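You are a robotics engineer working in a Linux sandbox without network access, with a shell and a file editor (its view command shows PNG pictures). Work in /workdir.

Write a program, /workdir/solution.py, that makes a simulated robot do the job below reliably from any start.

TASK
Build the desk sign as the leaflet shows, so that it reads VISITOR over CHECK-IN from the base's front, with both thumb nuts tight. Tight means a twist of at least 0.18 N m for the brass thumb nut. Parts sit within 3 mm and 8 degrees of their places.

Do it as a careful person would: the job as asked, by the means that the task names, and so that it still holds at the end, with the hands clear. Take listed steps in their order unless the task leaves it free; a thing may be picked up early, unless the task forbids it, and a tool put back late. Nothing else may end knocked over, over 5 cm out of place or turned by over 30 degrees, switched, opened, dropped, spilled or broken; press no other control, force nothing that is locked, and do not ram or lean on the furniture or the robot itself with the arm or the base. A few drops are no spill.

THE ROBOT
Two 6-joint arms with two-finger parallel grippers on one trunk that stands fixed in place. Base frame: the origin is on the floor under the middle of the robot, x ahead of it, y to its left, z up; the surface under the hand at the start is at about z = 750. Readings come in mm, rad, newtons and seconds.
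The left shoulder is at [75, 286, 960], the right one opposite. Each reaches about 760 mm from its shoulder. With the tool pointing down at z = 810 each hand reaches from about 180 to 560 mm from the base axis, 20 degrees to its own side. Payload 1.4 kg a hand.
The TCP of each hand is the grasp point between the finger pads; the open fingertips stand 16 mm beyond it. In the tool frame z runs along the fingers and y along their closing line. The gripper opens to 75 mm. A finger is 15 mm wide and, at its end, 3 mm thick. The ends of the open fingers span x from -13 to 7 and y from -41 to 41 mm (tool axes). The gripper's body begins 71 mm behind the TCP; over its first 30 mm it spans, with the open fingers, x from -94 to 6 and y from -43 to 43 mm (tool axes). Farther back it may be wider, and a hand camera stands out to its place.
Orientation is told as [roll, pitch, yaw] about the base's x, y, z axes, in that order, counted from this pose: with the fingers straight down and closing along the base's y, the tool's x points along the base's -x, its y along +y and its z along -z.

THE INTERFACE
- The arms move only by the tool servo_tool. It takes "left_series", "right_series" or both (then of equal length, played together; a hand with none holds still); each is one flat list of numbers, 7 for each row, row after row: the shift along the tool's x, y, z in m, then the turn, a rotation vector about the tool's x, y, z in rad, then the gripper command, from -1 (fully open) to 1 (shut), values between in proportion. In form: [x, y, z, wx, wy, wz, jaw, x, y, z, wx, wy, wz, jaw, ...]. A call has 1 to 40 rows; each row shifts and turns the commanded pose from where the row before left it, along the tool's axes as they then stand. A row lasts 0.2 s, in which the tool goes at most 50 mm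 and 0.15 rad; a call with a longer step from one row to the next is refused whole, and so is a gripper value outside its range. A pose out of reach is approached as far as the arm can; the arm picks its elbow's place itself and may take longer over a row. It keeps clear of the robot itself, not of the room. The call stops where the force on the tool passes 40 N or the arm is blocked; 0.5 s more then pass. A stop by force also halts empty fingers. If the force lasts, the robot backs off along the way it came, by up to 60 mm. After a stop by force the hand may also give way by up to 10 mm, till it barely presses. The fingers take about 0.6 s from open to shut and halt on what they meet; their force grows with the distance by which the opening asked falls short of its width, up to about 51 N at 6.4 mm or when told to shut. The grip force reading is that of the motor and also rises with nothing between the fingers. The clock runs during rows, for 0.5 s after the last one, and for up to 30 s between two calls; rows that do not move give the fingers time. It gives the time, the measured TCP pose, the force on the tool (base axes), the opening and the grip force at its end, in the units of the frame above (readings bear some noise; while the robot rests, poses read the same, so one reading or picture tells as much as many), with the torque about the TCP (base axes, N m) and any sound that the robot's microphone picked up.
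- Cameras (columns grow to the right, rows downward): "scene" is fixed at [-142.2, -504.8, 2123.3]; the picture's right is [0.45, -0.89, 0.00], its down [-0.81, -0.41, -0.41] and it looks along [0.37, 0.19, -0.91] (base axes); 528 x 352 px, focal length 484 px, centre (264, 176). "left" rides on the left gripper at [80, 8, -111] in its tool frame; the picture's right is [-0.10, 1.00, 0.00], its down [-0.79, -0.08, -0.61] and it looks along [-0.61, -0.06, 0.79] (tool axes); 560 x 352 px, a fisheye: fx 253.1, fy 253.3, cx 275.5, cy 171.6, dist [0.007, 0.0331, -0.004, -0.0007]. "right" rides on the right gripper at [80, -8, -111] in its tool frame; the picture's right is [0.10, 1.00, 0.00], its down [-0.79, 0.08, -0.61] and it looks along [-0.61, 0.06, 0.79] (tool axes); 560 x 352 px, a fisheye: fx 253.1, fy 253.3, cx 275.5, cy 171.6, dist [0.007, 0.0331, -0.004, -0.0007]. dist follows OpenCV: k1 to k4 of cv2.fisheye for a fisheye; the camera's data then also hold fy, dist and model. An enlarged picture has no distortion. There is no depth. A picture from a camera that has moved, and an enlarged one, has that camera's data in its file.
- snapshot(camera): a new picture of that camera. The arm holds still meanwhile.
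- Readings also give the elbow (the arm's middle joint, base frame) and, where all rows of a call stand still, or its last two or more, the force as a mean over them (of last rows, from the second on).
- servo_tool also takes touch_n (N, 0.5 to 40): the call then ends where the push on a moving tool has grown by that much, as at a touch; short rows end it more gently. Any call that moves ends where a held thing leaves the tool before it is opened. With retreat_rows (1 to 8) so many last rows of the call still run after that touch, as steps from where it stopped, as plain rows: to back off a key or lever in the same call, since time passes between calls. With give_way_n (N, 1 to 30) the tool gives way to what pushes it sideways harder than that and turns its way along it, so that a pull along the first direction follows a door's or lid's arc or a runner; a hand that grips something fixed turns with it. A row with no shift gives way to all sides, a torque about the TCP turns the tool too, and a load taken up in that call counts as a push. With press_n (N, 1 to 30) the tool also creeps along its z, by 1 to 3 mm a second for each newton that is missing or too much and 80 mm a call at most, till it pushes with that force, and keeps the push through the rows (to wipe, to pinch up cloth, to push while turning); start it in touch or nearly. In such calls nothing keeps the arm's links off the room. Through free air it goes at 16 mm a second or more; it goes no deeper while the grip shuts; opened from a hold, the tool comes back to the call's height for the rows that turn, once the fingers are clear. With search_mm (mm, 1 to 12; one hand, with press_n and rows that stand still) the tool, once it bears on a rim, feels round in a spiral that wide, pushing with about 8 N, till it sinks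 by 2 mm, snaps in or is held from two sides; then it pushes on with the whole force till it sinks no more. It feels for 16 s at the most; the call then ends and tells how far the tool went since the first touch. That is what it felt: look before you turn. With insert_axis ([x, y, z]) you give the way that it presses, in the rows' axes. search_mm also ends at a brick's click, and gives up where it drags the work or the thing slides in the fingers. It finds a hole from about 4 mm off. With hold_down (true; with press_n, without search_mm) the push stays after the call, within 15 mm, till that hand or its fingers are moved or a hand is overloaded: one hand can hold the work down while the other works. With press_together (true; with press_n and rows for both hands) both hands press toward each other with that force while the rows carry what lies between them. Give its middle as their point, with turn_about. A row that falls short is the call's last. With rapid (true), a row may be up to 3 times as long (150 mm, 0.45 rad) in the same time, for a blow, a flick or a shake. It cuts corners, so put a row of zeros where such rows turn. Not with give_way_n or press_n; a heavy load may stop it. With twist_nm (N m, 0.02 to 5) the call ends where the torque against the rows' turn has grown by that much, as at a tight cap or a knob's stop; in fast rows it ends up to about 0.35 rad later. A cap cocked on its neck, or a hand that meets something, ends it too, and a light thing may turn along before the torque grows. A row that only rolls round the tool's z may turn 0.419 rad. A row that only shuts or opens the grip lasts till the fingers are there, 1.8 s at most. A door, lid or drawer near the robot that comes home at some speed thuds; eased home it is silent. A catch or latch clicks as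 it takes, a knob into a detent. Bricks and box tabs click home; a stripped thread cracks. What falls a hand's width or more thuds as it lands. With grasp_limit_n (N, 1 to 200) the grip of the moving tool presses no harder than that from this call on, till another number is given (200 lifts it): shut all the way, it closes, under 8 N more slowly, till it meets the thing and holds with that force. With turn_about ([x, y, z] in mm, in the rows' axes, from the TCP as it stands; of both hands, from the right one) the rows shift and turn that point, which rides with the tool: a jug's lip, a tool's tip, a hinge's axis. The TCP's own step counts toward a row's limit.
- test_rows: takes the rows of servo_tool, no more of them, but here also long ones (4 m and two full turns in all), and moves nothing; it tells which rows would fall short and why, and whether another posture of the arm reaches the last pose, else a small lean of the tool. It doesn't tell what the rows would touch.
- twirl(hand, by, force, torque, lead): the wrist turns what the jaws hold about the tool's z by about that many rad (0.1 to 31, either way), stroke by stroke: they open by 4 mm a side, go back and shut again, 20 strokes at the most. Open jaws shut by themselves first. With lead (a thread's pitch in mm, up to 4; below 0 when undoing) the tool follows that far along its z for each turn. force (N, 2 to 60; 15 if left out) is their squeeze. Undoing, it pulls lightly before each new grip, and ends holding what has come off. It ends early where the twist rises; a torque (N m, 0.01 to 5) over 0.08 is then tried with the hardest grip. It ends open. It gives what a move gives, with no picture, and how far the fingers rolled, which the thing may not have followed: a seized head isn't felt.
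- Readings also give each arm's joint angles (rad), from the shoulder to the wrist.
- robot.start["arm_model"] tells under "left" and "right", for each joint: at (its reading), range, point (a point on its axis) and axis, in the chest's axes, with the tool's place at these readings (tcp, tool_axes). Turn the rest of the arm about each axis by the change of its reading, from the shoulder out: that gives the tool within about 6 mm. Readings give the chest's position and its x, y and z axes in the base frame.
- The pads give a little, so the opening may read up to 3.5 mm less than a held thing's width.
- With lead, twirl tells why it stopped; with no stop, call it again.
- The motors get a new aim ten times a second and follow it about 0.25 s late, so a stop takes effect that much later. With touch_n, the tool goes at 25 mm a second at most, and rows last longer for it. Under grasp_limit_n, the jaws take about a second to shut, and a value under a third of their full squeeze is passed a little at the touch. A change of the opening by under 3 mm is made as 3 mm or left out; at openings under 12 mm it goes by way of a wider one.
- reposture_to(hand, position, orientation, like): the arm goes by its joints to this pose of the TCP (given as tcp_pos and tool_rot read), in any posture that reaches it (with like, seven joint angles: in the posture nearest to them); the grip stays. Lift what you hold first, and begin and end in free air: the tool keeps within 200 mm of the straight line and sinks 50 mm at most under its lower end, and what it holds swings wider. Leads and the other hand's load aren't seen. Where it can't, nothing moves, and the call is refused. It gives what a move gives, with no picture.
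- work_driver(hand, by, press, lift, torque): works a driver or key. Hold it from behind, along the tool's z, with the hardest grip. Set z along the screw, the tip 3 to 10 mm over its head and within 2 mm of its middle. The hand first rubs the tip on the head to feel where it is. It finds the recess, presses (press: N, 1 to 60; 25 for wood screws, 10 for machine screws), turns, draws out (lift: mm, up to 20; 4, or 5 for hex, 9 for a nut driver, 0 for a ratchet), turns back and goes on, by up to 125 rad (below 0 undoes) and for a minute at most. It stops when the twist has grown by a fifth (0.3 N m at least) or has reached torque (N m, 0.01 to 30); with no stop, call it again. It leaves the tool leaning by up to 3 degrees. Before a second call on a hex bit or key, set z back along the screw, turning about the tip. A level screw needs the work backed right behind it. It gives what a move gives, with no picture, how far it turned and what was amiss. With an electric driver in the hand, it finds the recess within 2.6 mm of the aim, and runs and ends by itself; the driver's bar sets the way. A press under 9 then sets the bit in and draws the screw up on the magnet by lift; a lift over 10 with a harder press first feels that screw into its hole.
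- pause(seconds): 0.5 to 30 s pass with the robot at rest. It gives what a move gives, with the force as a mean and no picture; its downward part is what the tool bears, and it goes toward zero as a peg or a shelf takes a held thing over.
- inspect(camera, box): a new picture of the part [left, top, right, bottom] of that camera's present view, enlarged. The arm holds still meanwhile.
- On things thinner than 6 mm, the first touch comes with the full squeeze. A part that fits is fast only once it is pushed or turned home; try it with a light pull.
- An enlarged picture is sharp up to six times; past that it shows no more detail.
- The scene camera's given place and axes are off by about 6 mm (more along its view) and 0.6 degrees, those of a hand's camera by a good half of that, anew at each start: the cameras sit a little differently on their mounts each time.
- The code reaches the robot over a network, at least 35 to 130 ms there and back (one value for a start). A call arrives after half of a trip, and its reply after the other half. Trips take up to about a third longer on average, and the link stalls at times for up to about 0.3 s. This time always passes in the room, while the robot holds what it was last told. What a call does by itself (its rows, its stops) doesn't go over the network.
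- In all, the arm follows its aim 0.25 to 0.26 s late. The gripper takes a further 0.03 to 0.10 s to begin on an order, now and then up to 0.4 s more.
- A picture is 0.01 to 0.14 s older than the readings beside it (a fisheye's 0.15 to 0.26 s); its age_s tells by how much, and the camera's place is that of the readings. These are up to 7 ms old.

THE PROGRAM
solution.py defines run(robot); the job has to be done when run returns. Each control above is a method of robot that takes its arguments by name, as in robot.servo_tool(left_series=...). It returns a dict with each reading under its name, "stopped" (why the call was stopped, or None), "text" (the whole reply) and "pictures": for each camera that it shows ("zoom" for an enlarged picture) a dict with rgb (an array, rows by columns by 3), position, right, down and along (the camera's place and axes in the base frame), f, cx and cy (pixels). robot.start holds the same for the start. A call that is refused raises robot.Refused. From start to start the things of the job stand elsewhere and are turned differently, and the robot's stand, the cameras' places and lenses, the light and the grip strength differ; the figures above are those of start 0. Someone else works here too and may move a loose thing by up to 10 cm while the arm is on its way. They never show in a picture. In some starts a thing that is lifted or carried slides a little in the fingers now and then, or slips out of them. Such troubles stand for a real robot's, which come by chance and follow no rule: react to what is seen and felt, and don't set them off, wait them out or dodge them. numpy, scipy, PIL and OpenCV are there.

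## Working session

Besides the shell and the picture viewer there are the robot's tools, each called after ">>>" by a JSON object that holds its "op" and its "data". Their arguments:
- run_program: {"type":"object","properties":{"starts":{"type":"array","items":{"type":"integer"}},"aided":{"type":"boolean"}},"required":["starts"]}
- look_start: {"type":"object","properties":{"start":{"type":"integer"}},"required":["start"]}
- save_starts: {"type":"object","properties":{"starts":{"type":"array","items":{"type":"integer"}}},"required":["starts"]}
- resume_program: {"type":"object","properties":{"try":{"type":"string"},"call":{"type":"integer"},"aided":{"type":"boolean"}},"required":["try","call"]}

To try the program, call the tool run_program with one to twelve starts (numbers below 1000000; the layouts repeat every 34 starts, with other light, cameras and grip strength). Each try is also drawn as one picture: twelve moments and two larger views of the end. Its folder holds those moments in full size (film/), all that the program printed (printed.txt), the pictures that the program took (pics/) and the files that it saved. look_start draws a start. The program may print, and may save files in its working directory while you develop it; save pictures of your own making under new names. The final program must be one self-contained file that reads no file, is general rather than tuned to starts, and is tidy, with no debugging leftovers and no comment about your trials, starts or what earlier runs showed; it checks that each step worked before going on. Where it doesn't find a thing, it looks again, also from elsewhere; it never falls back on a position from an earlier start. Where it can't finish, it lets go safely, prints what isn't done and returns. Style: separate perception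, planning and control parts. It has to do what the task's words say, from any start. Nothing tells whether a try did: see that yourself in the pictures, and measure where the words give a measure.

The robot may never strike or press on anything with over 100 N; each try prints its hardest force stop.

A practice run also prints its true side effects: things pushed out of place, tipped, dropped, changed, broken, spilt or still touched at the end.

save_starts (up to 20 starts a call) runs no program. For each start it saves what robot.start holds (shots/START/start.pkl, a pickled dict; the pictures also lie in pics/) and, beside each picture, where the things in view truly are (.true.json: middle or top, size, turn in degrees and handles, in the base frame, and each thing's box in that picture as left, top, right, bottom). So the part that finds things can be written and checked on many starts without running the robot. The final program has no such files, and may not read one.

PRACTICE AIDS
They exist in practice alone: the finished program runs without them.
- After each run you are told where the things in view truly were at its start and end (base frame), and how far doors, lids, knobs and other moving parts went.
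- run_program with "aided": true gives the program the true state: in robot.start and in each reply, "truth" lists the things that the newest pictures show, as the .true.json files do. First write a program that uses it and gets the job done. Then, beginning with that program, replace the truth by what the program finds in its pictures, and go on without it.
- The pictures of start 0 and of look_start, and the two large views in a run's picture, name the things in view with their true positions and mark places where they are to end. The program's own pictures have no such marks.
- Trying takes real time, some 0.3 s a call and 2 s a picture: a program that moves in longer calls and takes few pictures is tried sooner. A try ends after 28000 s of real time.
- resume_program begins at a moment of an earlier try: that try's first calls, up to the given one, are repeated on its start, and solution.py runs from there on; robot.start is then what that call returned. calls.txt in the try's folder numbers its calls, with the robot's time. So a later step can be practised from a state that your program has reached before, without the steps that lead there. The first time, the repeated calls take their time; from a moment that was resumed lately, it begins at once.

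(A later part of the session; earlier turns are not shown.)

View /workdir/v/a.png

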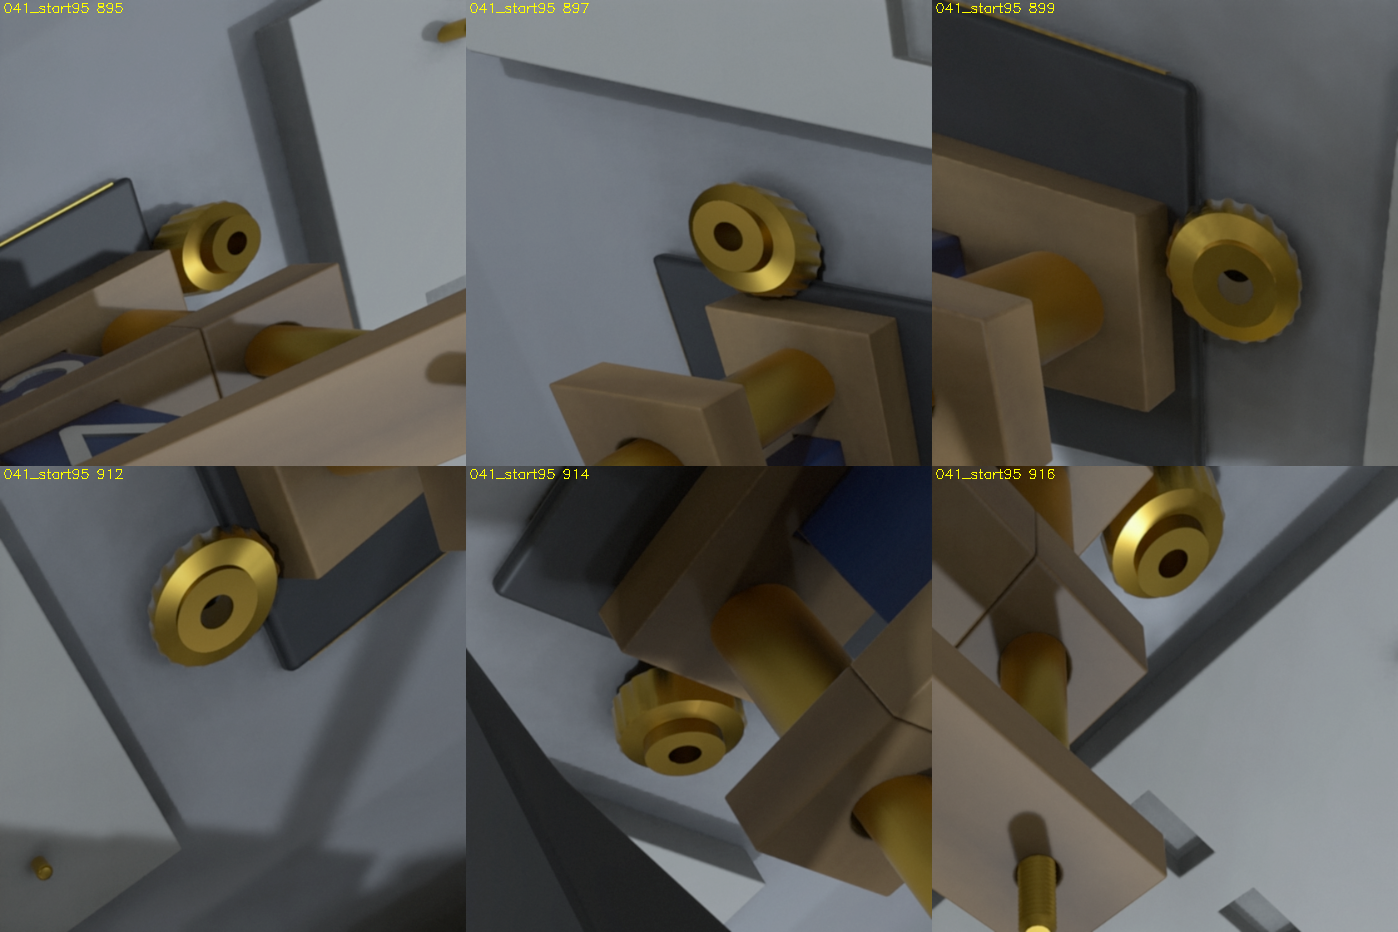

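```bash
cd /workdir && ls && wc -l src/*.py && cat src/75_grasps.py
```

```text
__pycache__
build.py
cal
campose.py
compat.py
dev.py
devlog.py
devx.py
dm.py
e1.py
e10.py
e11.py
e2.py
e3.py
e4.py
e5.py
e6.py
e7.py
e8.py
e9.py
ed.py
fing.py
fitkin.py
geo.py
ih0.py
ih1.py
ih2.py
ih3.py
ih4.py
ihb.py
jb.py
k1.py
k10.py
k2.py
k3.py
k4.py
k5.pkl
k5.py
k6.py
k7.py
k8.py
k9.py
kc.py
lg.sh
meas.py
mk.sh
mksc.py
mont.py
nl.py
o.py
o2.py
o3.py
off.py
pc.py
pics
pl.py
pl2.py
pl3.py
q1.py
q10.py
q11.py
q12.py
q13.py
q14.py
q15.py
q16.py
q17.py
q18.py
q19.py
q2.py
q20.py
q21.py
q3.py
q30.py
q31.py
q32.py
q33.py
q4.py
q40.py
q41.py
q42.py
q43.py
q44.py
q45.py
q5.py
q6.py
q7.py
q8.py
q9.py
rd.py
runs
sc
shots
sol.py
solution.py
src
src_old1
src_old2
src_old3
src_old4
src_old5
src_old6
src_old7
src_old8
start0
sv.py
t1.py
t2.py
tcal.py
tr.py
tr.sh
v
views.py
w.sh
xl.py
    33 src/00_head.py
   121 src/10_geometry.py
   156 src/20_arm.py
   320 src/30_shapes.py
   224 src/40_picture.py
   156 src/45_adjust.py
   368 src/50_find.py
    79 src/55_letters.py
   198 src/60_scene.py
   231 src/70_plan.py
   413 src/75_grasps.py
   237 src/80_hand.py
   318 src/85_skills.py
   256 src/90_worker.py
   209 src/95_job.py
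  3319 total


# ======================================================================================
# Planning: grasps, and changes of grasp by way of the desk
# ======================================================================================

class Grasp:
    """The tool's pose in a thing's frame, the width between the pads, and how poor a hold it is.

    With a skew the fingers meet the thing turned by that much, and align it as they shut."""

    def __init__(self, tool, width, cost, skew=None):
        self.tool, self.width, self.cost = tool, width, cost
        self.entry = tool if skew is None else frame(rotation(skew)) @ tool
        self.gap = round(min(width + 18 + (0 if skew is None else 24 * np.linalg.norm(skew)), MAX_GAP))


Hold = namedtuple("Hold", "arm grasp")
Stage = namedtuple("Stage", "release rest cost")
Tried = namedtuple("Tried", "takings leavings")
STEEPEST, STAGE_COST, REPEAT_COST, TYPICAL_SQUEEZE, PAD_LENGTH = -0.4, 12.0, 5.0, 1.2, 18.0
GRIPPER_HULL = gripper_points(30)[ConvexHull(gripper_points(30)).vertices]


def grasp_frame(closing, approach, tip):
    """The tool's pose with the fingertips' middle at `tip`."""
    return frame(np.c_[np.cross(closing, approach), closing, approach], tip - 16 * approach)


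def tile_grasps():
    """Grasps across each pair of faces, from all around, deep and shallow."""
    grasps = []
    for axis, flip, angle in itertools.product(range(3), (1, -1), np.arange(0, 360, 10) * DEG):
        closing = flip * np.eye(3)[axis]
        approach = np.roll([0, np.cos(angle), np.sin(angle)], axis)
        steep = abs(approach[2])
        asides = (0, -13, 13, -19, 19)[:1 + 2 * (axis < 2) * ((steep < 0.9) * 1 + (steep < 0.7))]
        forward = [7 * np.cross(closing, np.round(approach))] * int(axis == 0 and steep > 0.9)
        for aim in [*np.outer(asides, UP), *forward]:
            slope = np.maximum(np.abs(approach), 1e-9)
            before, beyond = (((TILE / 2 + way * aim * np.sign(approach)) / slope).min() for way in (1, -1))
            for bite, cost in ((24, 0.0), (17, 0.5), (9.5, 2.0), (6.5, 3.5)):
                if bite < before + beyond + 1 and (bite > 7 or before < 10):
                    tool = grasp_frame(closing, approach, aim + (bite - before) * approach)
                    grasps.append(Grasp(tool, TILE[axis], cost + 0.5 * axis + aim @ aim / 18**2))
    return grasps


def nut_grasps():
    """Grasps across the head, from above, from below and from the side; and across the faces."""
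    grasps = []
    for beyond, cost in ((6.5, 0.0), (3.5, 1.0), (1.0, 2.5)):
        for angle in np.arange(0, 360, 10) * DEG:
            approach = np.array([np.sin(angle), 0, np.cos(angle)])
            tool = grasp_frame(np.array([0, 1, 0]), approach, 2.5 * UP + beyond * approach)
            grasps.append(Grasp(tool, 2 * NUT_HEAD[0], cost))
        for flip in (1, -1):
            tool = grasp_frame(flip * UP, np.array([1, 0, 0]), np.array([beyond - 3, 0, 0]))
            grasps.append(Grasp(tool, NUT_HEAD[2] - NUT_COLLAR[1], cost + 3))
    return grasps


def rail_grasps():
    """Grasps across a rail, with the camera toward its right end: near that end, for putting it
    over the posts, and elsewhere or shallow, for getting it out of a corner."""
    def grasp(along, tilt, height, cost):
        axes = rot_x(tilt * DEG) @ rot_z(np.pi / 2) @ FINGERS_DOWN
        return Grasp(frame(axes, (0, -along, height)) @ shift(0, 0, -16), 28.0, abs(tilt) / 20 + cost)

    deep, shallow = ((-6, 0.0), (-2, 1.0), (2.5, 3.0)), ((5, 5.0), (7, 8.0))
    return [*(grasp(along, tilt, height, cost + abs(along - 115) / 12) for along in (70, 85, 100, 115, 124)
              for tilt in (-10, 0, 10, 20, 30) for height, cost in deep),
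            *(grasp(along, tilt, height, cost + 4 + (along / 90)**2) for along in (-158, -115, -50, 0, 50, 130, 158)
              for tilt in (-20, 0, 20) for height, cost in deep[1:] + shallow)]


GRASPS = {Tile: tile_grasps(), Nut: nut_grasps(), Rail: rail_grasps()}

# By how many degrees a grasp may be skewed about the vertical, and about a level axis.
SKEWS = {Tile: ((-28, -14, 14, 28), (-8, 8)), Nut: ((-10, 10), ()), Rail: ((), (-10, -5, 5, 10))}

# How far a grasp on a nut may be shifted along the tool's x and z.
NUT_SHIFTS = ((-4.5, 0), (4.5, 0), (0, -2.5), (-3.5, -2.5), (3.5, -2.5))

# How a part may be let go on the desk, how it then rests, and what that costs.
RESTS = {
    Tile: [(np.eye(3), np.eye(3), 0.0),
           *((turn(way * np.pi / 2),) * 2 + (6.0,) for turn in (rot_x, rot_y) for way in (-1, 1))],
    Nut: [(np.eye(3), np.eye(3), 0.0),
          *((rot_y(way * release * DEG), rot_y(way * rest * DEG), cost) for way in (-1, 1)
            for release, rest, cost in ((15, 0, 2.5), (55, 47, 5.0), (90, 90, 8.0), (104, 90, 10.0)))],
    Rail: [(np.eye(3), np.eye(3), 0.0)]}


def makeshifts(grasp, thing):
    """The skewed and shifted variants of a grasp, for a thing as it lies. The pads square a tile
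    only if they pinch its faces; else it stays as it is, held by two edges."""
    def skewed(skew):
        cost, tool = grasp.cost + np.linalg.norm(skew) / (5 * DEG), frame(rotation(skew)) @ grasp.tool
        if isinstance(thing, Tile) and grasp.width > TILE[0]:
            return Grasp(tool, np.abs(tool[:3, 1]) @ np.minimum(TILE, np.where(
                np.abs(grasp.tool[:3, 1]) > 0.9, np.inf, PAD_LENGTH)), cost + 2)
        return Grasp(grasp.tool, grasp.width, cost, skew)

    up = thing.pose[2, :3]
    axes = up, np.cross(up, grasp.tool[:3, 1])
    return [*(skewed(axis * angle * DEG) for axis, angles in zip(axes, SKEWS[type(thing)]) for angle in angles),
            *(Grasp(grasp.tool @ shift(x, 0, z), grasp.width, grasp.cost + 2 - z)
              for x, z in NUT_SHIFTS * isinstance(thing, Nut))]


def rough_costs(arms, tools, poses):
    """About how awkward each arm's tool, given in a thing's frame, is at each of the thing's
    poses; this minds only the arm and the desk."""
    tools, costs = np.reshape(tools, (-1, 4, 4)), np.full((len(arms), len(poses)), np.inf)
    steep = tools[:, :3, 2] @ poses[:, 2, :3].T < STEEPEST
    for arm in dict.fromkeys(arms):
        pairs = np.argwhere(steep & np.array([other is arm for other in arms])[:, None])
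        for rows, columns in (part.T for part in np.array_split(pairs, len(pairs) // 20000 + 1)):
            placed = poses[columns] @ tools[rows]
            height = (placed[:, 2, :3] @ GRIPPER_HULL.T).min(1) + placed[:, 2, 3] - DESK
            room = arm.room(arm.rough_joints(placed))
            cost = (3 * (1 + placed[:, 2, 2]) + 0.1 / np.maximum(room, 0.02)
                    + np.maximum(6 / np.maximum(height, TIGHT), TYPICAL_SQUEEZE))
            costs[rows, columns] = np.where((room > 0.02) & (height > TIGHT), cost, np.inf)
    return costs


def leeway(arm, tool, move, distances):
    """The first of these distances by which the arm can move the tool from a pose; else 0."""
    return next((d for d in distances if arm.joints_for(move(tool, d), margin=0.04) is not None), 0.0)


def grasp_cost(arm, tool, grasp, obstacles, needed=TIGHT):
    """How awkward it is to take or leave a thing with the tool at a pose; inf if impossible."""
    joints = arm.joints_for(tool, margin=0.02 + 0.015 * needed)
    if tool[2, 2] > STEEPEST or joints is None:
        return np.inf
    opened, closed = gripper_points(grasp.gap), gripper_points(round(grasp.width))
    reading = arm.forward(joints) @ inverse(tool)
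    clear = obstacles.room(tool, reading @ tool, opened, 12.0)
    if clear <= needed or not obstacles.allow_links(arm, joints):
        return np.inf
    back, lift = leeway(arm, tool, backed, APPROACHES), leeway(arm, tool, raised, LIFTS)
    if not (back and lift):
        return np.inf
    for way, points in [*((backed(tool, share * back), opened) for share in (0.2, 0.45, 0.7, 1)),
                        *((raised(tool, share * lift), closed) for share in (0, 0.5, 1))]:
        clear = obstacles.room(way, reading @ way, points, clear)
        if clear <= needed:
            return np.inf
    blind = Stand.solids[0].hides(transform(backed(tool, back), arm.mount[:3, 3]), transform(tool, [(0, 0, 25)]))
    bend = arm.bend(arm.rough_joints(np.array([tool, backed(tool, back), raised(tool, lift)]))).min()
    return (3 * (1 + tool[2, 2]) + 6 / clear + 0.1 / arm.room(joints) + 3 * blind[0] + 0.25 / bend**2
            + (APPROACHES[0] - back + LIFTS[0] - lift) / 15)


def free_spots(scene, thing, shunned):
    """Places on the bare desk with room around them, spread out, as (cost, place)."""
    spots = level_grid(DESK, 12.0).reshape(-1, 3)
    spots = spots[(spots[:, :2] @ scene.extent[:, :2].T + scene.extent[:, 2]).max(1) < -25]
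    for other in shunned:
        spots = spots[other.distance(spots) > 130]
    low, high = (np.min([other.distance(spots + height * UP) for other in scene.things(thing)
                         if other.corners[:, 2].max() > DESK + height], 0) for height in (2, 95))
    costs = np.where(low > 32, 60 / np.clip(low, 32, 90) + 80 / np.clip(high, 20, 160), np.inf)
    chosen = []
    while np.isfinite(costs.min()):
        chosen.append((costs.min(), spots[costs.argmin()]))
        costs[np.linalg.norm(spots - chosen[-1][1], axis=1) < 60] = np.inf
    return chosen


def faces_a_camera(pose):
    """Whether a hand's camera can get in front of the letter of a tile with this pose."""
    x, y, _ = transform(pose, (-130, 0, 0))
    return pose[2, 0] < 0.5 and x > 150 and np.hypot(x - 60, abs(y) - 300) < 470


def stages(thing, spots, cradles, obstacles):
    """The ways in which a thing can be left at these spots; a rail also on its cradle."""
    corners = transform(inverse(thing.pose), thing.corners)

    def on_desk(axes, spot):
        return frame(axes, spot - (corners @ axes[2]).min() * UP)

    found = [Stage(on_desk(rot_z(yaw) @ release, spot), on_desk(rot_z(yaw) @ rest, spot),
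                   STAGE_COST + cost + own + np.linalg.norm(spot - thing.place) / 400)
             for cost, spot in spots for release, rest, own in RESTS[type(thing)]
             for yaw in np.arange(0, 360, 30) * DEG]
    if isinstance(thing, Rail):
        lanes = [cradle.pose @ shift(x, 0, CRADLE_TOP) @ alias
                 for cradle in cradles for x in cradle.lanes for alias in thing.aliases]
        found += [Stage(pose, pose, STAGE_COST) for pose in lanes]
        points = load_points(thing, shift(0, 0, 8))
        found = [s for s in found if obstacles.clearance(transform(s.rest, points), 8.0) > 7.5]
    if isinstance(thing, Tile) and thing.letter is None:
        found = [s._replace(cost=s.cost + 15 * (not faces_a_camera(s.rest))) for s in found]
    return found


class Transfer:
    """Plans how a thing gets into a grasp that suits a goal, by way of the desk if need be.

    `goal(arm, grasp)` tells how awkward a grasp is for what is to be done with the thing; without
    a goal any stage will do that is not near the shunned things. What was tried before is avoided.
    All choices are first rated roughly; the most promising are then rated exactly."""

    def __init__(self, scene, thing, arms, tried, goal=None, shunned=()):
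        self.thing, self.obstacles, self.tried = thing, Obstacles(scene.things(thing)), tried
        self.aliases = np.array(thing.aliases[:1 if scene.on_posts(thing) else None])
        self.holds = [Hold(arm, grasp) for arm in arms for grasp in GRASPS[type(thing)]]
        self.goals = np.array([goal(*hold) if goal else np.inf for hold in self.holds])
        if np.isfinite(self.goals).any():
            self.goals -= self.goals.min()
        self.stages = stages(thing, free_spots(scene, thing, shunned), scene.cradles, self.obstacles)
        self.releases, self.rests = (np.reshape([stage[k] for stage in self.stages], (-1, 4, 4)) for k in (0, 1))
        self.own = np.array([stage.cost for stage in self.stages])

    def _exact(self, hold, tool, earlier):
        """The exact cost of having the tool at a pose, where it may have been on earlier tries."""
        repeats = sum(np.all(np.linalg.norm(difference(tool, other).reshape(2, 3), axis=1) < (25 * DEG, 20))
                      for other in earlier)
        return grasp_cost(hold.arm, tool, hold.grasp, self.obstacles) + REPEAT_COST * repeats

    @staticmethod
    def _leavings(holds, releases):
        """The rough costs of leaving the thing from these holds at these poses."""
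        return rough_costs([hold.arm for hold in holds], [hold.grasp.tool for hold in holds], releases)

    def _takings(self, holds, poses):
        """The rough costs of taking the thing, by hold, pose and alias."""
        costs = rough_costs([hold.arm for hold in holds], [hold.grasp.entry for hold in holds],
                            (poses[:, None] @ self.aliases).reshape(-1, 4, 4))
        own = np.array([hold.grasp.cost for hold in holds])
        return (costs + own[:, None]).reshape(len(holds), len(poses), len(self.aliases))

    def _take(self, hold, pose, rough):
        """The exact cost of taking the thing at a pose, and the alias with which it is lowest."""
        best = np.inf, None
        for k in np.argsort(rough):
            if rough[k] < best[0]:
                tool = pose @ self.aliases[k] @ hold.grasp.entry
                cost = hold.grasp.cost + self._exact(hold, tool, self.tried.takings)
                best = (cost, self.aliases[k]) if cost < best[0] else best
        return best

    def _onward(self, goals, column):
        """The exact cost of a stage and of going on from it."""
        pose, finals, best = self.rests[column], np.flatnonzero(np.isfinite(goals)), np.inf
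        takings = self._takings([self.holds[row] for row in finals], pose[None])[:, 0]
        rough = takings.min(1) + goals[finals]
        for k in np.argsort(rough)[:8]:
            if rough[k] < best:
                best = min(best, self._take(self.holds[finals[k]], pose, takings[k])[0] + goals[finals[k]])
        return self.own[column] + best

    def _rough_onward(self, goals):
        """The rough cost of each stage and of going on from it."""
        finals, onward = np.flatnonzero(np.isfinite(goals)), np.full(len(self.stages), np.inf)
        for rows in np.array_split(finals, len(finals) // 30 + 1):
            takings = self._takings([self.holds[row] for row in rows], self.rests).min(2)
            onward = np.minimum(onward, (takings + goals[rows, None]).min(0, initial=np.inf))
        return self.own + onward

    def _best(self, holds, takings, leavings, onward, goals):
        """The total cost, the hold's number and the stage of the best way through a stage."""
        onward, rated = onward.copy(), set()
        for _ in range(1500 if leavings.size else 0):
            totals = takings[:, None] + leavings + onward
            row, column = np.unravel_index(totals.argmin(), totals.shape)
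            if not np.isfinite(totals[row, column]):
                break
            if goals is not None and column not in rated:
                onward[column] = self._onward(goals, column)
                rated.add(column)
            elif (row, column) not in rated:
                tool = self.releases[column] @ holds[row].grasp.tool
                leavings[row, column] = self._exact(holds[row], tool, self.tried.leavings)
                rated.add((row, column))
            else:
                return totals[row, column], row, self.stages[column]
        return np.inf, None, None

    def _staging(self, holds, takings):
        """The best way through a stage from which the goal is one, two or three grasps away;
        failing that, through any stage."""
        leavings, goals = self._leavings(holds, self.releases), self.goals
        for _ in range(3):
            onward = self._rough_onward(goals)
            best = self._best(holds, takings, leavings, onward, goals)
            if np.isfinite(best[0]):
                return best
            useful = np.argsort(onward)[:min(np.isfinite(onward).sum(), 150)]
            goals = (self._leavings(self.holds, self.releases[useful]) + onward[useful]).min(1, initial=np.inf)
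        cost, row, stage = self._best(holds, takings, leavings, self.own, None)
        return cost + 3 * STAGE_COST, row, stage

    def _first(self, holds, goals):
        pose = self.thing.pose
        rough = self._takings(holds, pose[None])[:, 0]
        takes = {row: self._take(holds[row], pose, rough[row]) for row in np.flatnonzero(np.isfinite(goals))}
        cost, row = min(((takes[row][0] + goals[row], row) for row in takes), default=(np.inf, None))
        stage = None
        if cost > STAGE_COST + 6:
            takes = [self._take(hold, pose, costs) for hold, costs in zip(holds, rough)]
            rows = [row for row, take in enumerate(takes) if np.isfinite(take[0])]
            staged = self._staging([holds[row] for row in rows], np.array([takes[row][0] for row in rows]))
            if staged[0] < cost:
                cost, row, stage = staged[0], rows[staged[1]], staged[2]
        return (*holds[row], takes[row][1], stage) if np.isfinite(cost) else None

    def first_hold(self, direct=True):
        """The arm, the grasp and the alias with which to take the thing, and its stage, which is
        None if the grasp suits the goal; None if the thing can't be taken."""
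        goals = self.goals if direct else np.full(len(self.holds), np.inf)
        found = self._first(self.holds, goals)
        if found is None:
            holds = [Hold(arm, variant) for arm, grasp in self.holds for variant in makeshifts(grasp, self.thing)]
            found = self._first(holds, np.repeat(goals, len(holds) // len(goals)))
        return found

    def stage_for(self, arm, grasp):
        """Where to leave the thing that is held with this grasp."""
        stage = self._staging([Hold(arm, grasp)], np.zeros(1))[2]
        if stage is None:
            raise Trouble(f"there is no place for {self.thing.name}")
        return stage


# ======================================================================================
# Planning: the parts' places
# ======================================================================================

TILT_ACROSS, TILT_ALONG = 11 * DEG, 4.5 * DEG
NUT_HOVER, STARTING_HEIGHTS, TURNING_HEIGHTS = 18.0, (-3, 11), (-6, 0)


class Slot:
    """A tile's place. The tile goes in leaning to the left and to one side (`side` is 1 away
    from the reader, -1 toward), so that one corner leads. That corner's place is told from
    the slot's own corner: inward across the slot, inward along it, and up from the rim."""

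    def __init__(self, host, index, side=1):
        self.host, self.index, self.side = host, index, side
        self.ways = np.array([-side, -1, 1])
        self.lead = np.array([side, 1, -1]) * TILE / 2
        self.rim = np.array([0, slot_y(index, len(host.row)), host.height])
        self.corner = self.rim - self.ways * (*SLOT_SIZE, 0) / 2

    @property
    def seat(self):
        return self.host.pose @ shift(*self.rim + (TILE[2] / 2 - SLOT_DEPTH) * UP)

    def leaning(self, place, lean=1.0, swing=0.0):
        """The tile's pose with its leading corner at a place, and that share of the full lean."""
        axes = rot_z(swing) @ rot_y(lean * self.side * TILT_ACROSS) @ rot_x(-lean * TILT_ALONG)
        return self.host.pose @ frame(axes, self.corner + self.ways * place) @ shift(*-self.lead)

    def place_of(self, pose):
        """The place of the leading corner of a tile with this pose."""
        return (transform(inverse(self.host.pose) @ pose, self.lead) - self.corner) * self.ways

    def direction(self, vector):
        return self.host.pose[:3, :3] @ (self.ways * vector)

    def cost(self, arm, grasp, obstacles, needed=TIGHT):
        """How awkward a grasp is for putting a tile in; the camera has to be on the right."""
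        x, y, z = grasp.tool[:3, :3].T
        tip = transform(grasp.tool, (0, 0, 16))
        if abs(y[0]) < 0.95 or x[1] > -0.6 or z[1] < -0.2 or not -6 < tip[2] < 19:
            return np.inf
        poses = [self.leaning((3, 3, -3)), self.leaning((0.6, 0.6, -SLOT_DEPTH), 0.0)]
        return sum(grasp_cost(arm, pose @ grasp.tool, grasp, obstacles, needed) for pose in poses)


def rail_cost(arm, grasp, rail, base, obstacles):
    """How awkward a grasp is for putting a rail over the posts."""
    tools = [base.pose @ shift(0, 0, height) @ grasp.tool for height in (rail.seat, POST_TIP + 15)]
    tip = transform(grasp.tool, (0, 0, 16))
    if not (-125 < tip[1] < -65 and tip[2] < 3) or arm.joints_for(tools[1], margin=0.08) is None:
        return np.inf
    return grasp_cost(arm, tools[0], grasp, obstacles)


def stroke_yaws(arm, tip, tool, heights):
    """The yaws, clockwise, through which an arm can turn a nut at these heights over a post's
    tip; `tool` is the tool's pose in the nut's frame."""
    yaws = heading(tip - arm.foot) + np.arange(112, -113, -8) * DEG
    free = [all(arm.joints_for(frame(rot_z(yaw), tip + height * UP) @ tool, margin=0.08) is not None
                for height in heights) for yaw in yaws]
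    runs, count = ndimage.label(free)
    return max((yaws[runs == k + 1] for k in range(count)), key=len, default=yaws[:0])


def starting_yaws(arm, tip, tool):
    """The yaws of a nut's first turn; at the first of them it can also be held over the tip."""
    yaws, high = (stroke_yaws(arm, tip, tool, heights) for heights in (STARTING_HEIGHTS, [NUT_HOVER + 8]))
    return yaws[yaws <= high[0]] if np.isin(high, yaws).any() else yaws[:0]


def turning_tool(arm, tip):
    """The tool's pose, in a seated nut's frame, with which an arm has the longest stroke."""
    tools = [frame(rot_y(-tilt * DEG) @ FINGERS_DOWN, 3.5 * UP) @ shift(0, 0, -12) for tilt in (0, 10, 20, 30)]
    return max(tools, key=lambda tool: len(stroke_yaws(arm, tip, tool, TURNING_HEIGHTS)) - 12 * abs(tool[2, 0]))


def nut_cost(arm, grasp, tip):
    """How awkward a grasp is for starting a nut on a post."""
    if grasp.tool[2, 2] > -np.cos(35 * DEG) or abs(grasp.tool[2, 1]) > 0.1:
        return np.inf
    count = len(starting_yaws(arm, tip, grasp.tool))
    return 100 / count + 4 * abs(grasp.tool[2, 0]) if count > 10 else np.inf
```

```bash
cd /workdir && cat src/70_plan.py
```

```text
# ======================================================================================
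# Planning: free space and routes
# ======================================================================================

APPROACHES, LIFTS = (70.0, 50.0, 35.0), (35.0, 20.0)
TIGHT, ROOMY, GUARD = 2.0, 16.0, 8.0
LEVERS = np.array([400.0, 400.0, 350.0, 240.0, 170.0, 60.0])
CARRY_POSTURE = np.array([0.0, 0.1, 1.6, np.pi - 1.7, 0.0, 0.0])


def surface_points(solid, step):
    """Points on the faces of a solid that is a box, or two rectangles joined by planes."""
    corners = solid.corners.reshape(2, 2, 2, 3)
    shares = [np.linspace(0, 1, int(np.abs(np.diff(corners, axis=k)).max() / step) + 2) for k in range(3)]
    weights = [np.c_[1 - share, share] for share in shares]
    points = np.einsum("ia,jb,kc,abcx->ijkx", *weights, corners)
    outer = np.ones(points.shape[:3], bool)
    outer[1:-1, 1:-1, 1:-1] = False
    return points[outer]


@functools.lru_cache(maxsize=None)
def gripper_points(gap):
    """Points on the fingers, the body, the wrist and the camera, in the tool's frame."""
    *fingers, body, wrist = gripper_solids(gap)
    camera = [Solid.box((-12, -14, -130), (66, 14, -113)), Solid.box((64, -24, -141), (101, 24, -103))]
    rings = [circle(32, z, 12, (-44, 0)) for z in range(-200, -101, 25)]
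    return np.concatenate([*(surface_points(finger, 7.0) for finger in fingers),
                           *(surface_points(piece, 9.0) for piece in [body, *camera]), *rings])


def load_points(thing, grip):
    """Points on a held thing, in the tool's frame."""
    points = [s.corners if len(s.corners) > 8 else surface_points(s, 8.0) for s in thing.solids]
    return transform(grip, np.concatenate(points))


class Obstacles:
    """The desk and the convex pieces of some things, for quick questions of distance."""

    def __init__(self, things):
        pieces = [(thing.pose, solid) for thing in things for solid in thing.bulk]
        corners = [transform(pose, solid.corners) for pose, solid in pieces]
        self.low, self.high = np.array([(c.min(0), c.max(0)) for c in corners]).transpose(1, 0, 2)
        self.planes = [solid.planes @ inverse(pose) for pose, solid in pieces]

    def clearance(self, points, limit=40.0):
        """The least distance from the points to anything, up to a limit."""
        low, high = points.min(0), points.max(0)
        room = min(limit, low[2] - DESK)
        gaps = np.maximum(self.low - high, low - self.high).max(1)
        for k in np.flatnonzero(gaps < max(room, 0)):
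            reach = max(room, 0)
            near = points[points[:, 2] < self.high[k, 2] + reach]
            near = near[np.all((near > self.low[k] - reach) & (near < self.high[k] + reach), 1)]
            if len(near):
                room = min(room, (near @ self.planes[k][:, :3].T + self.planes[k][:, 3]).max(1).min())
        return room

    def room(self, tool, read, points, limit=40.0):
        """The same for points of a tool. The robot itself keeps a margin from its stand, and in
        that goes by the pose that it reads."""
        guarded = Stand.solids[0].distance(transform(read, points)).min() - GUARD
        return self.clearance(transform(tool, points), min(limit, guarded))

    def allow_links(self, arm, joints):
        skeleton = arm.skeleton(joints)
        return self.clearance(np.r_[np.linspace(skeleton[1], skeleton[2], 6), skeleton[3:]], 51.0) > 50

    def allow(self, arm, joints, points, needed):
        """Whether a posture keeps the tool's points that far from all, and the links clear."""
        return (self.room(arm.true_tool(joints), arm.forward(joints), points, needed + 1) > needed
                and self.allow_links(arm, joints))

    def allow_leg(self, arm, start, end, points, needed):
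        """The same for the straight way between two postures."""
        count = int(np.abs((end - start) * [500, 500, 450, 300, 250, 200]).max() / 12) + 2
        way = np.linspace(start, end, count)[np.argsort(np.arange(count) * 0.618 % 1)]
        return all(self.allow(arm, joints, points, needed) for joints in way)


def backed(tool, distance):
    return tool @ shift(0, 0, -distance)


def roomy_along(arm, joints, path, points, obstacles):
    """The postures of a path that are in roomy space, as far as it is no tighter than its start;
    each with its number."""
    needed = min(obstacles.room(arm.true_tool(joints), arm.forward(joints), points) - 1.5, ROOMY)
    for number, posture in enumerate(path):
        if posture is None or arm.room(posture) < 0.01 or not obstacles.allow_leg(
                arm, joints, posture, points, needed):
            return
        if obstacles.allow(arm, posture, points, ROOMY):
            yield number, posture
        joints = posture


def ways_up(arm, joints, points, obstacles):
    """Ways upward from a posture into roomy space, as (cost, postures)."""
    tool, heights = arm.true_tool(joints), (20, 45, 75, 110, 150, 190)
    inward = -unit(np.r_[(tool[:3, 3] - arm.foot)[:2], 0])
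    ways = [(0.0, [joints])] if obstacles.allow(arm, joints, points, ROOMY) else []
    for lean in (0.0, 0.7, -0.4):
        path = (arm.joints_for(shift(*(height * (UP + lean * inward))) @ tool) for height in heights)
        ways += [(heights[k] * (1 + abs(lean)), [joints, posture])
                 for k, posture in roomy_along(arm, joints, path, points, obstacles)]
    for cost, way in list(ways):
        high = CARRY_POSTURE.copy()
        high[[0, 5]] = way[-1][[0, 5]]
        ways.append((cost + 400, [*way, high]))
    return ways


def ways_out(arm, joints, points, obstacles):
    """Ways that first leave a posture in any direction and then go upward."""
    ways = ways_up(arm, joints, points, obstacles)
    directions = unit(np.random.default_rng(0).normal((0, -0.7, 0, 0, 0, 0), 1, (150, 6))) / LEVERS
    paths = (joints + np.outer((15, 35, 60, 90), direction) for direction in directions)
    exits = (found[-1][1] for found in (list(roomy_along(arm, joints, path, points, obstacles))
                                        for path in paths) if found)
    for posture in itertools.islice(exits, 4):
        ways += [(cost + 100, [joints, *way]) for cost, way in ways_up(arm, posture, points, obstacles)]
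    return ways


def plan_route(arm, start, goal, points, obstacles):
    """The lowest clear route between two postures, as a list of postures; None if none."""
    @functools.lru_cache(maxsize=None)
    def clear(first, second):
        return obstacles.allow_leg(arm, np.array(first), np.array(second), points, ROOMY)

    for escapes in (ways_up, ways_out):
        pairs = itertools.product(*(escapes(arm, end, points, obstacles) for end in (start, goal)))
        for (_, up), (_, down) in sorted(pairs, key=lambda pair: pair[0][0] + pair[1][0]):
            legs = [*(way[-2:] for way in (up, down) if way[-1][1] == CARRY_POSTURE[1]), (up[-1], down[-1])]
            if all(clear(*map(tuple, leg)) for leg in legs):
                return [*up[1:], *down[::-1]]
    return None


# ======================================================================================
# Planning: where to look from
# ======================================================================================

SURVEY = {
    "left": [(440, 220, 975, 95, 0, -10), (270, 160, 985, 75, 0, 0), (380, 40, 975, 40, 0, -12),
             (290, 30, 985, -15, 0, -10), (260, 130, 960, -80, 0, 0), (450, 130, 960, -90, -15, 10),
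             (460, 330, 975, -95, 10, 0), (260, 400, 975, -85, 0, 0), (240, 330, 985, -20, 0, 0)],
    "right": [(290, -230, 985, 0, 0, 0), (250, -60, 975, 30, -8, 0), (400, -120, 975, -60, 0, 15),
              (430, -330, 965, -105, 0, 0), (260, -380, 985, -100, 10, 0), (400, -500, 965, -115, 0, 10),
              (220, -560, 975, -50, -5, 0), (260, -660, 975, 35, 0, 0), (470, -540, 975, 65, 5, -12),
              (250, -440, 960, 75, -10, 0), (430, -300, 950, 95, 0, 0), (330, -140, 945, 100, -20, 0),
              (250, -230, 985, 115, 10, -15)]}
PARKED = {"left": (200, 520, 985, 55), "right": (200, -520, 985, -55)}

Target = namedtuple("Target", "thing points normal facing used apart")


def read_posture(arm, place):
    """The joints for a place given as x, y, z and yaw, pitch, roll in degrees."""
    return arm.backward(tool_down(place[:3], *np.array(place[3:]) * DEG))


def survey_postures(arm, attempt):
    """High postures from which one arm sees its half of the desk; others at each attempt."""
    change = np.array([0.1 * np.sin(2.2 * attempt), 0, 0.03 * (attempt % 3), 0, 0, 0])
    postures = [read_posture(arm, place) + change for place in SURVEY[arm.side]]
    return [joints * [1, 1, 1, 1, 1, 1 - 0.25 * (attempt % 2)] for joints in postures]


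def face_target(tile, used):
    """A tile's letter face, to be seen from ahead, and not again from the places used."""
    return Target(tile, transform(tile.pose, face_points((9, 13))[::13, ::18].reshape(-1, 3)),
                  -tile.pose[:3, 0], (0.4, 1.0), used, 15 * DEG)


def spot_target(thing, place, size, used):
    """What is at a place, to be seen aslant from above, and from another side than before."""
    return Target(thing, place + np.r_[circle(size, 4, 4), [(0, 0, 4)]], UP, (0.55, 0.93), used, 40 * DEG)


class Lookouts:
    """Postures all over the desk from which one arm's camera can look."""

    def __init__(self, arm, lens, base):
        self.arm, self.lens = arm, lens
        reaches = [arm.backward(tool_down((60 + out, arm.foot[1], height), 0, pitch * DEG))
                   for out in (170, 250, 330, 400, 460, 520) for height in (860, 940)
                   for pitch in (-25, 0, 20)]
        postures = np.array([joints + np.array([azimuth, 0, 0, 0, 0, spin]) * DEG for joints in reaches
                             for azimuth in range(-72, 73, 12) for spin in range(-108, 109, 36)])
        postures = postures[arm.room(postures) > 0.05]
        tools = np.array([arm.true_tool(joints) for joints in postures])
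        x, y = tools[:, :2, 3].T
        keep = (x > 170) & (x < base.place[0] + 190) & (np.abs(y - base.place[1]) < 520)
        keep &= y * np.sign(arm.foot[1]) > -220
        self.postures, self.cameras = postures[keep], tools[keep] @ arm.true_mount

    def worths(self, target):
        """How well each lookout shows a target, if nothing is in between."""
        eyes, middle = self.cameras[:, :3, 3], target.points.mean(0)
        local = np.einsum("npi,nij->npj", target.points - eyes[:, None], self.cameras[:, :3, :3])
        good = self.lens.shows_at("open", self.lens.pixels(local))[0].all(1)
        good &= (unit(local)[..., 2] > 0.68).all(1)
        ways, distance = unit(eyes - middle), np.linalg.norm(eyes - middle, axis=1)
        facing = ways @ target.normal
        good &= (facing > target.facing[0]) & (facing < target.facing[1]) & (distance < 520)
        for eye in target.used:
            good &= ways @ unit(eye - middle) < np.cos(target.apart)
        return good * (1 + np.minimum(facing, 0.7) * 250 / np.maximum(distance, 200))

    def choose(self, targets, scene, joints):
        """The best lookout for these targets: its score, its posture and the targets it shows."""
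        worths = np.array([self.worths(target) for target in targets]).T
        effort = (np.abs(self.postures - joints) * [0.4, 0.3, 0.3, 0.2, 0.2, 0.15]).max(1)
        hopes = np.where(worths.any(1), worths.sum(1) - effort, -np.inf)
        obstacles, best = Obstacles(scene.things()), (-np.inf, None, [])
        for k in np.argsort(-hopes)[:300]:
            if hopes[k] <= best[0]:
                break
            if obstacles.allow(self.arm, self.postures[k], gripper_points(MAX_GAP), 30.0):
                view = self.lens.seen_from(self.postures[k])
                shown = [i for i in np.flatnonzero(worths[k])
                         if not view.hidden(targets[i].points, scene.things(targets[i].thing), 1.5).any()]
                score = worths[k, shown].sum() - effort[k]
                if shown and score > best[0]:
                    best = score, self.postures[k], [targets[i] for i in shown]
        return best
```

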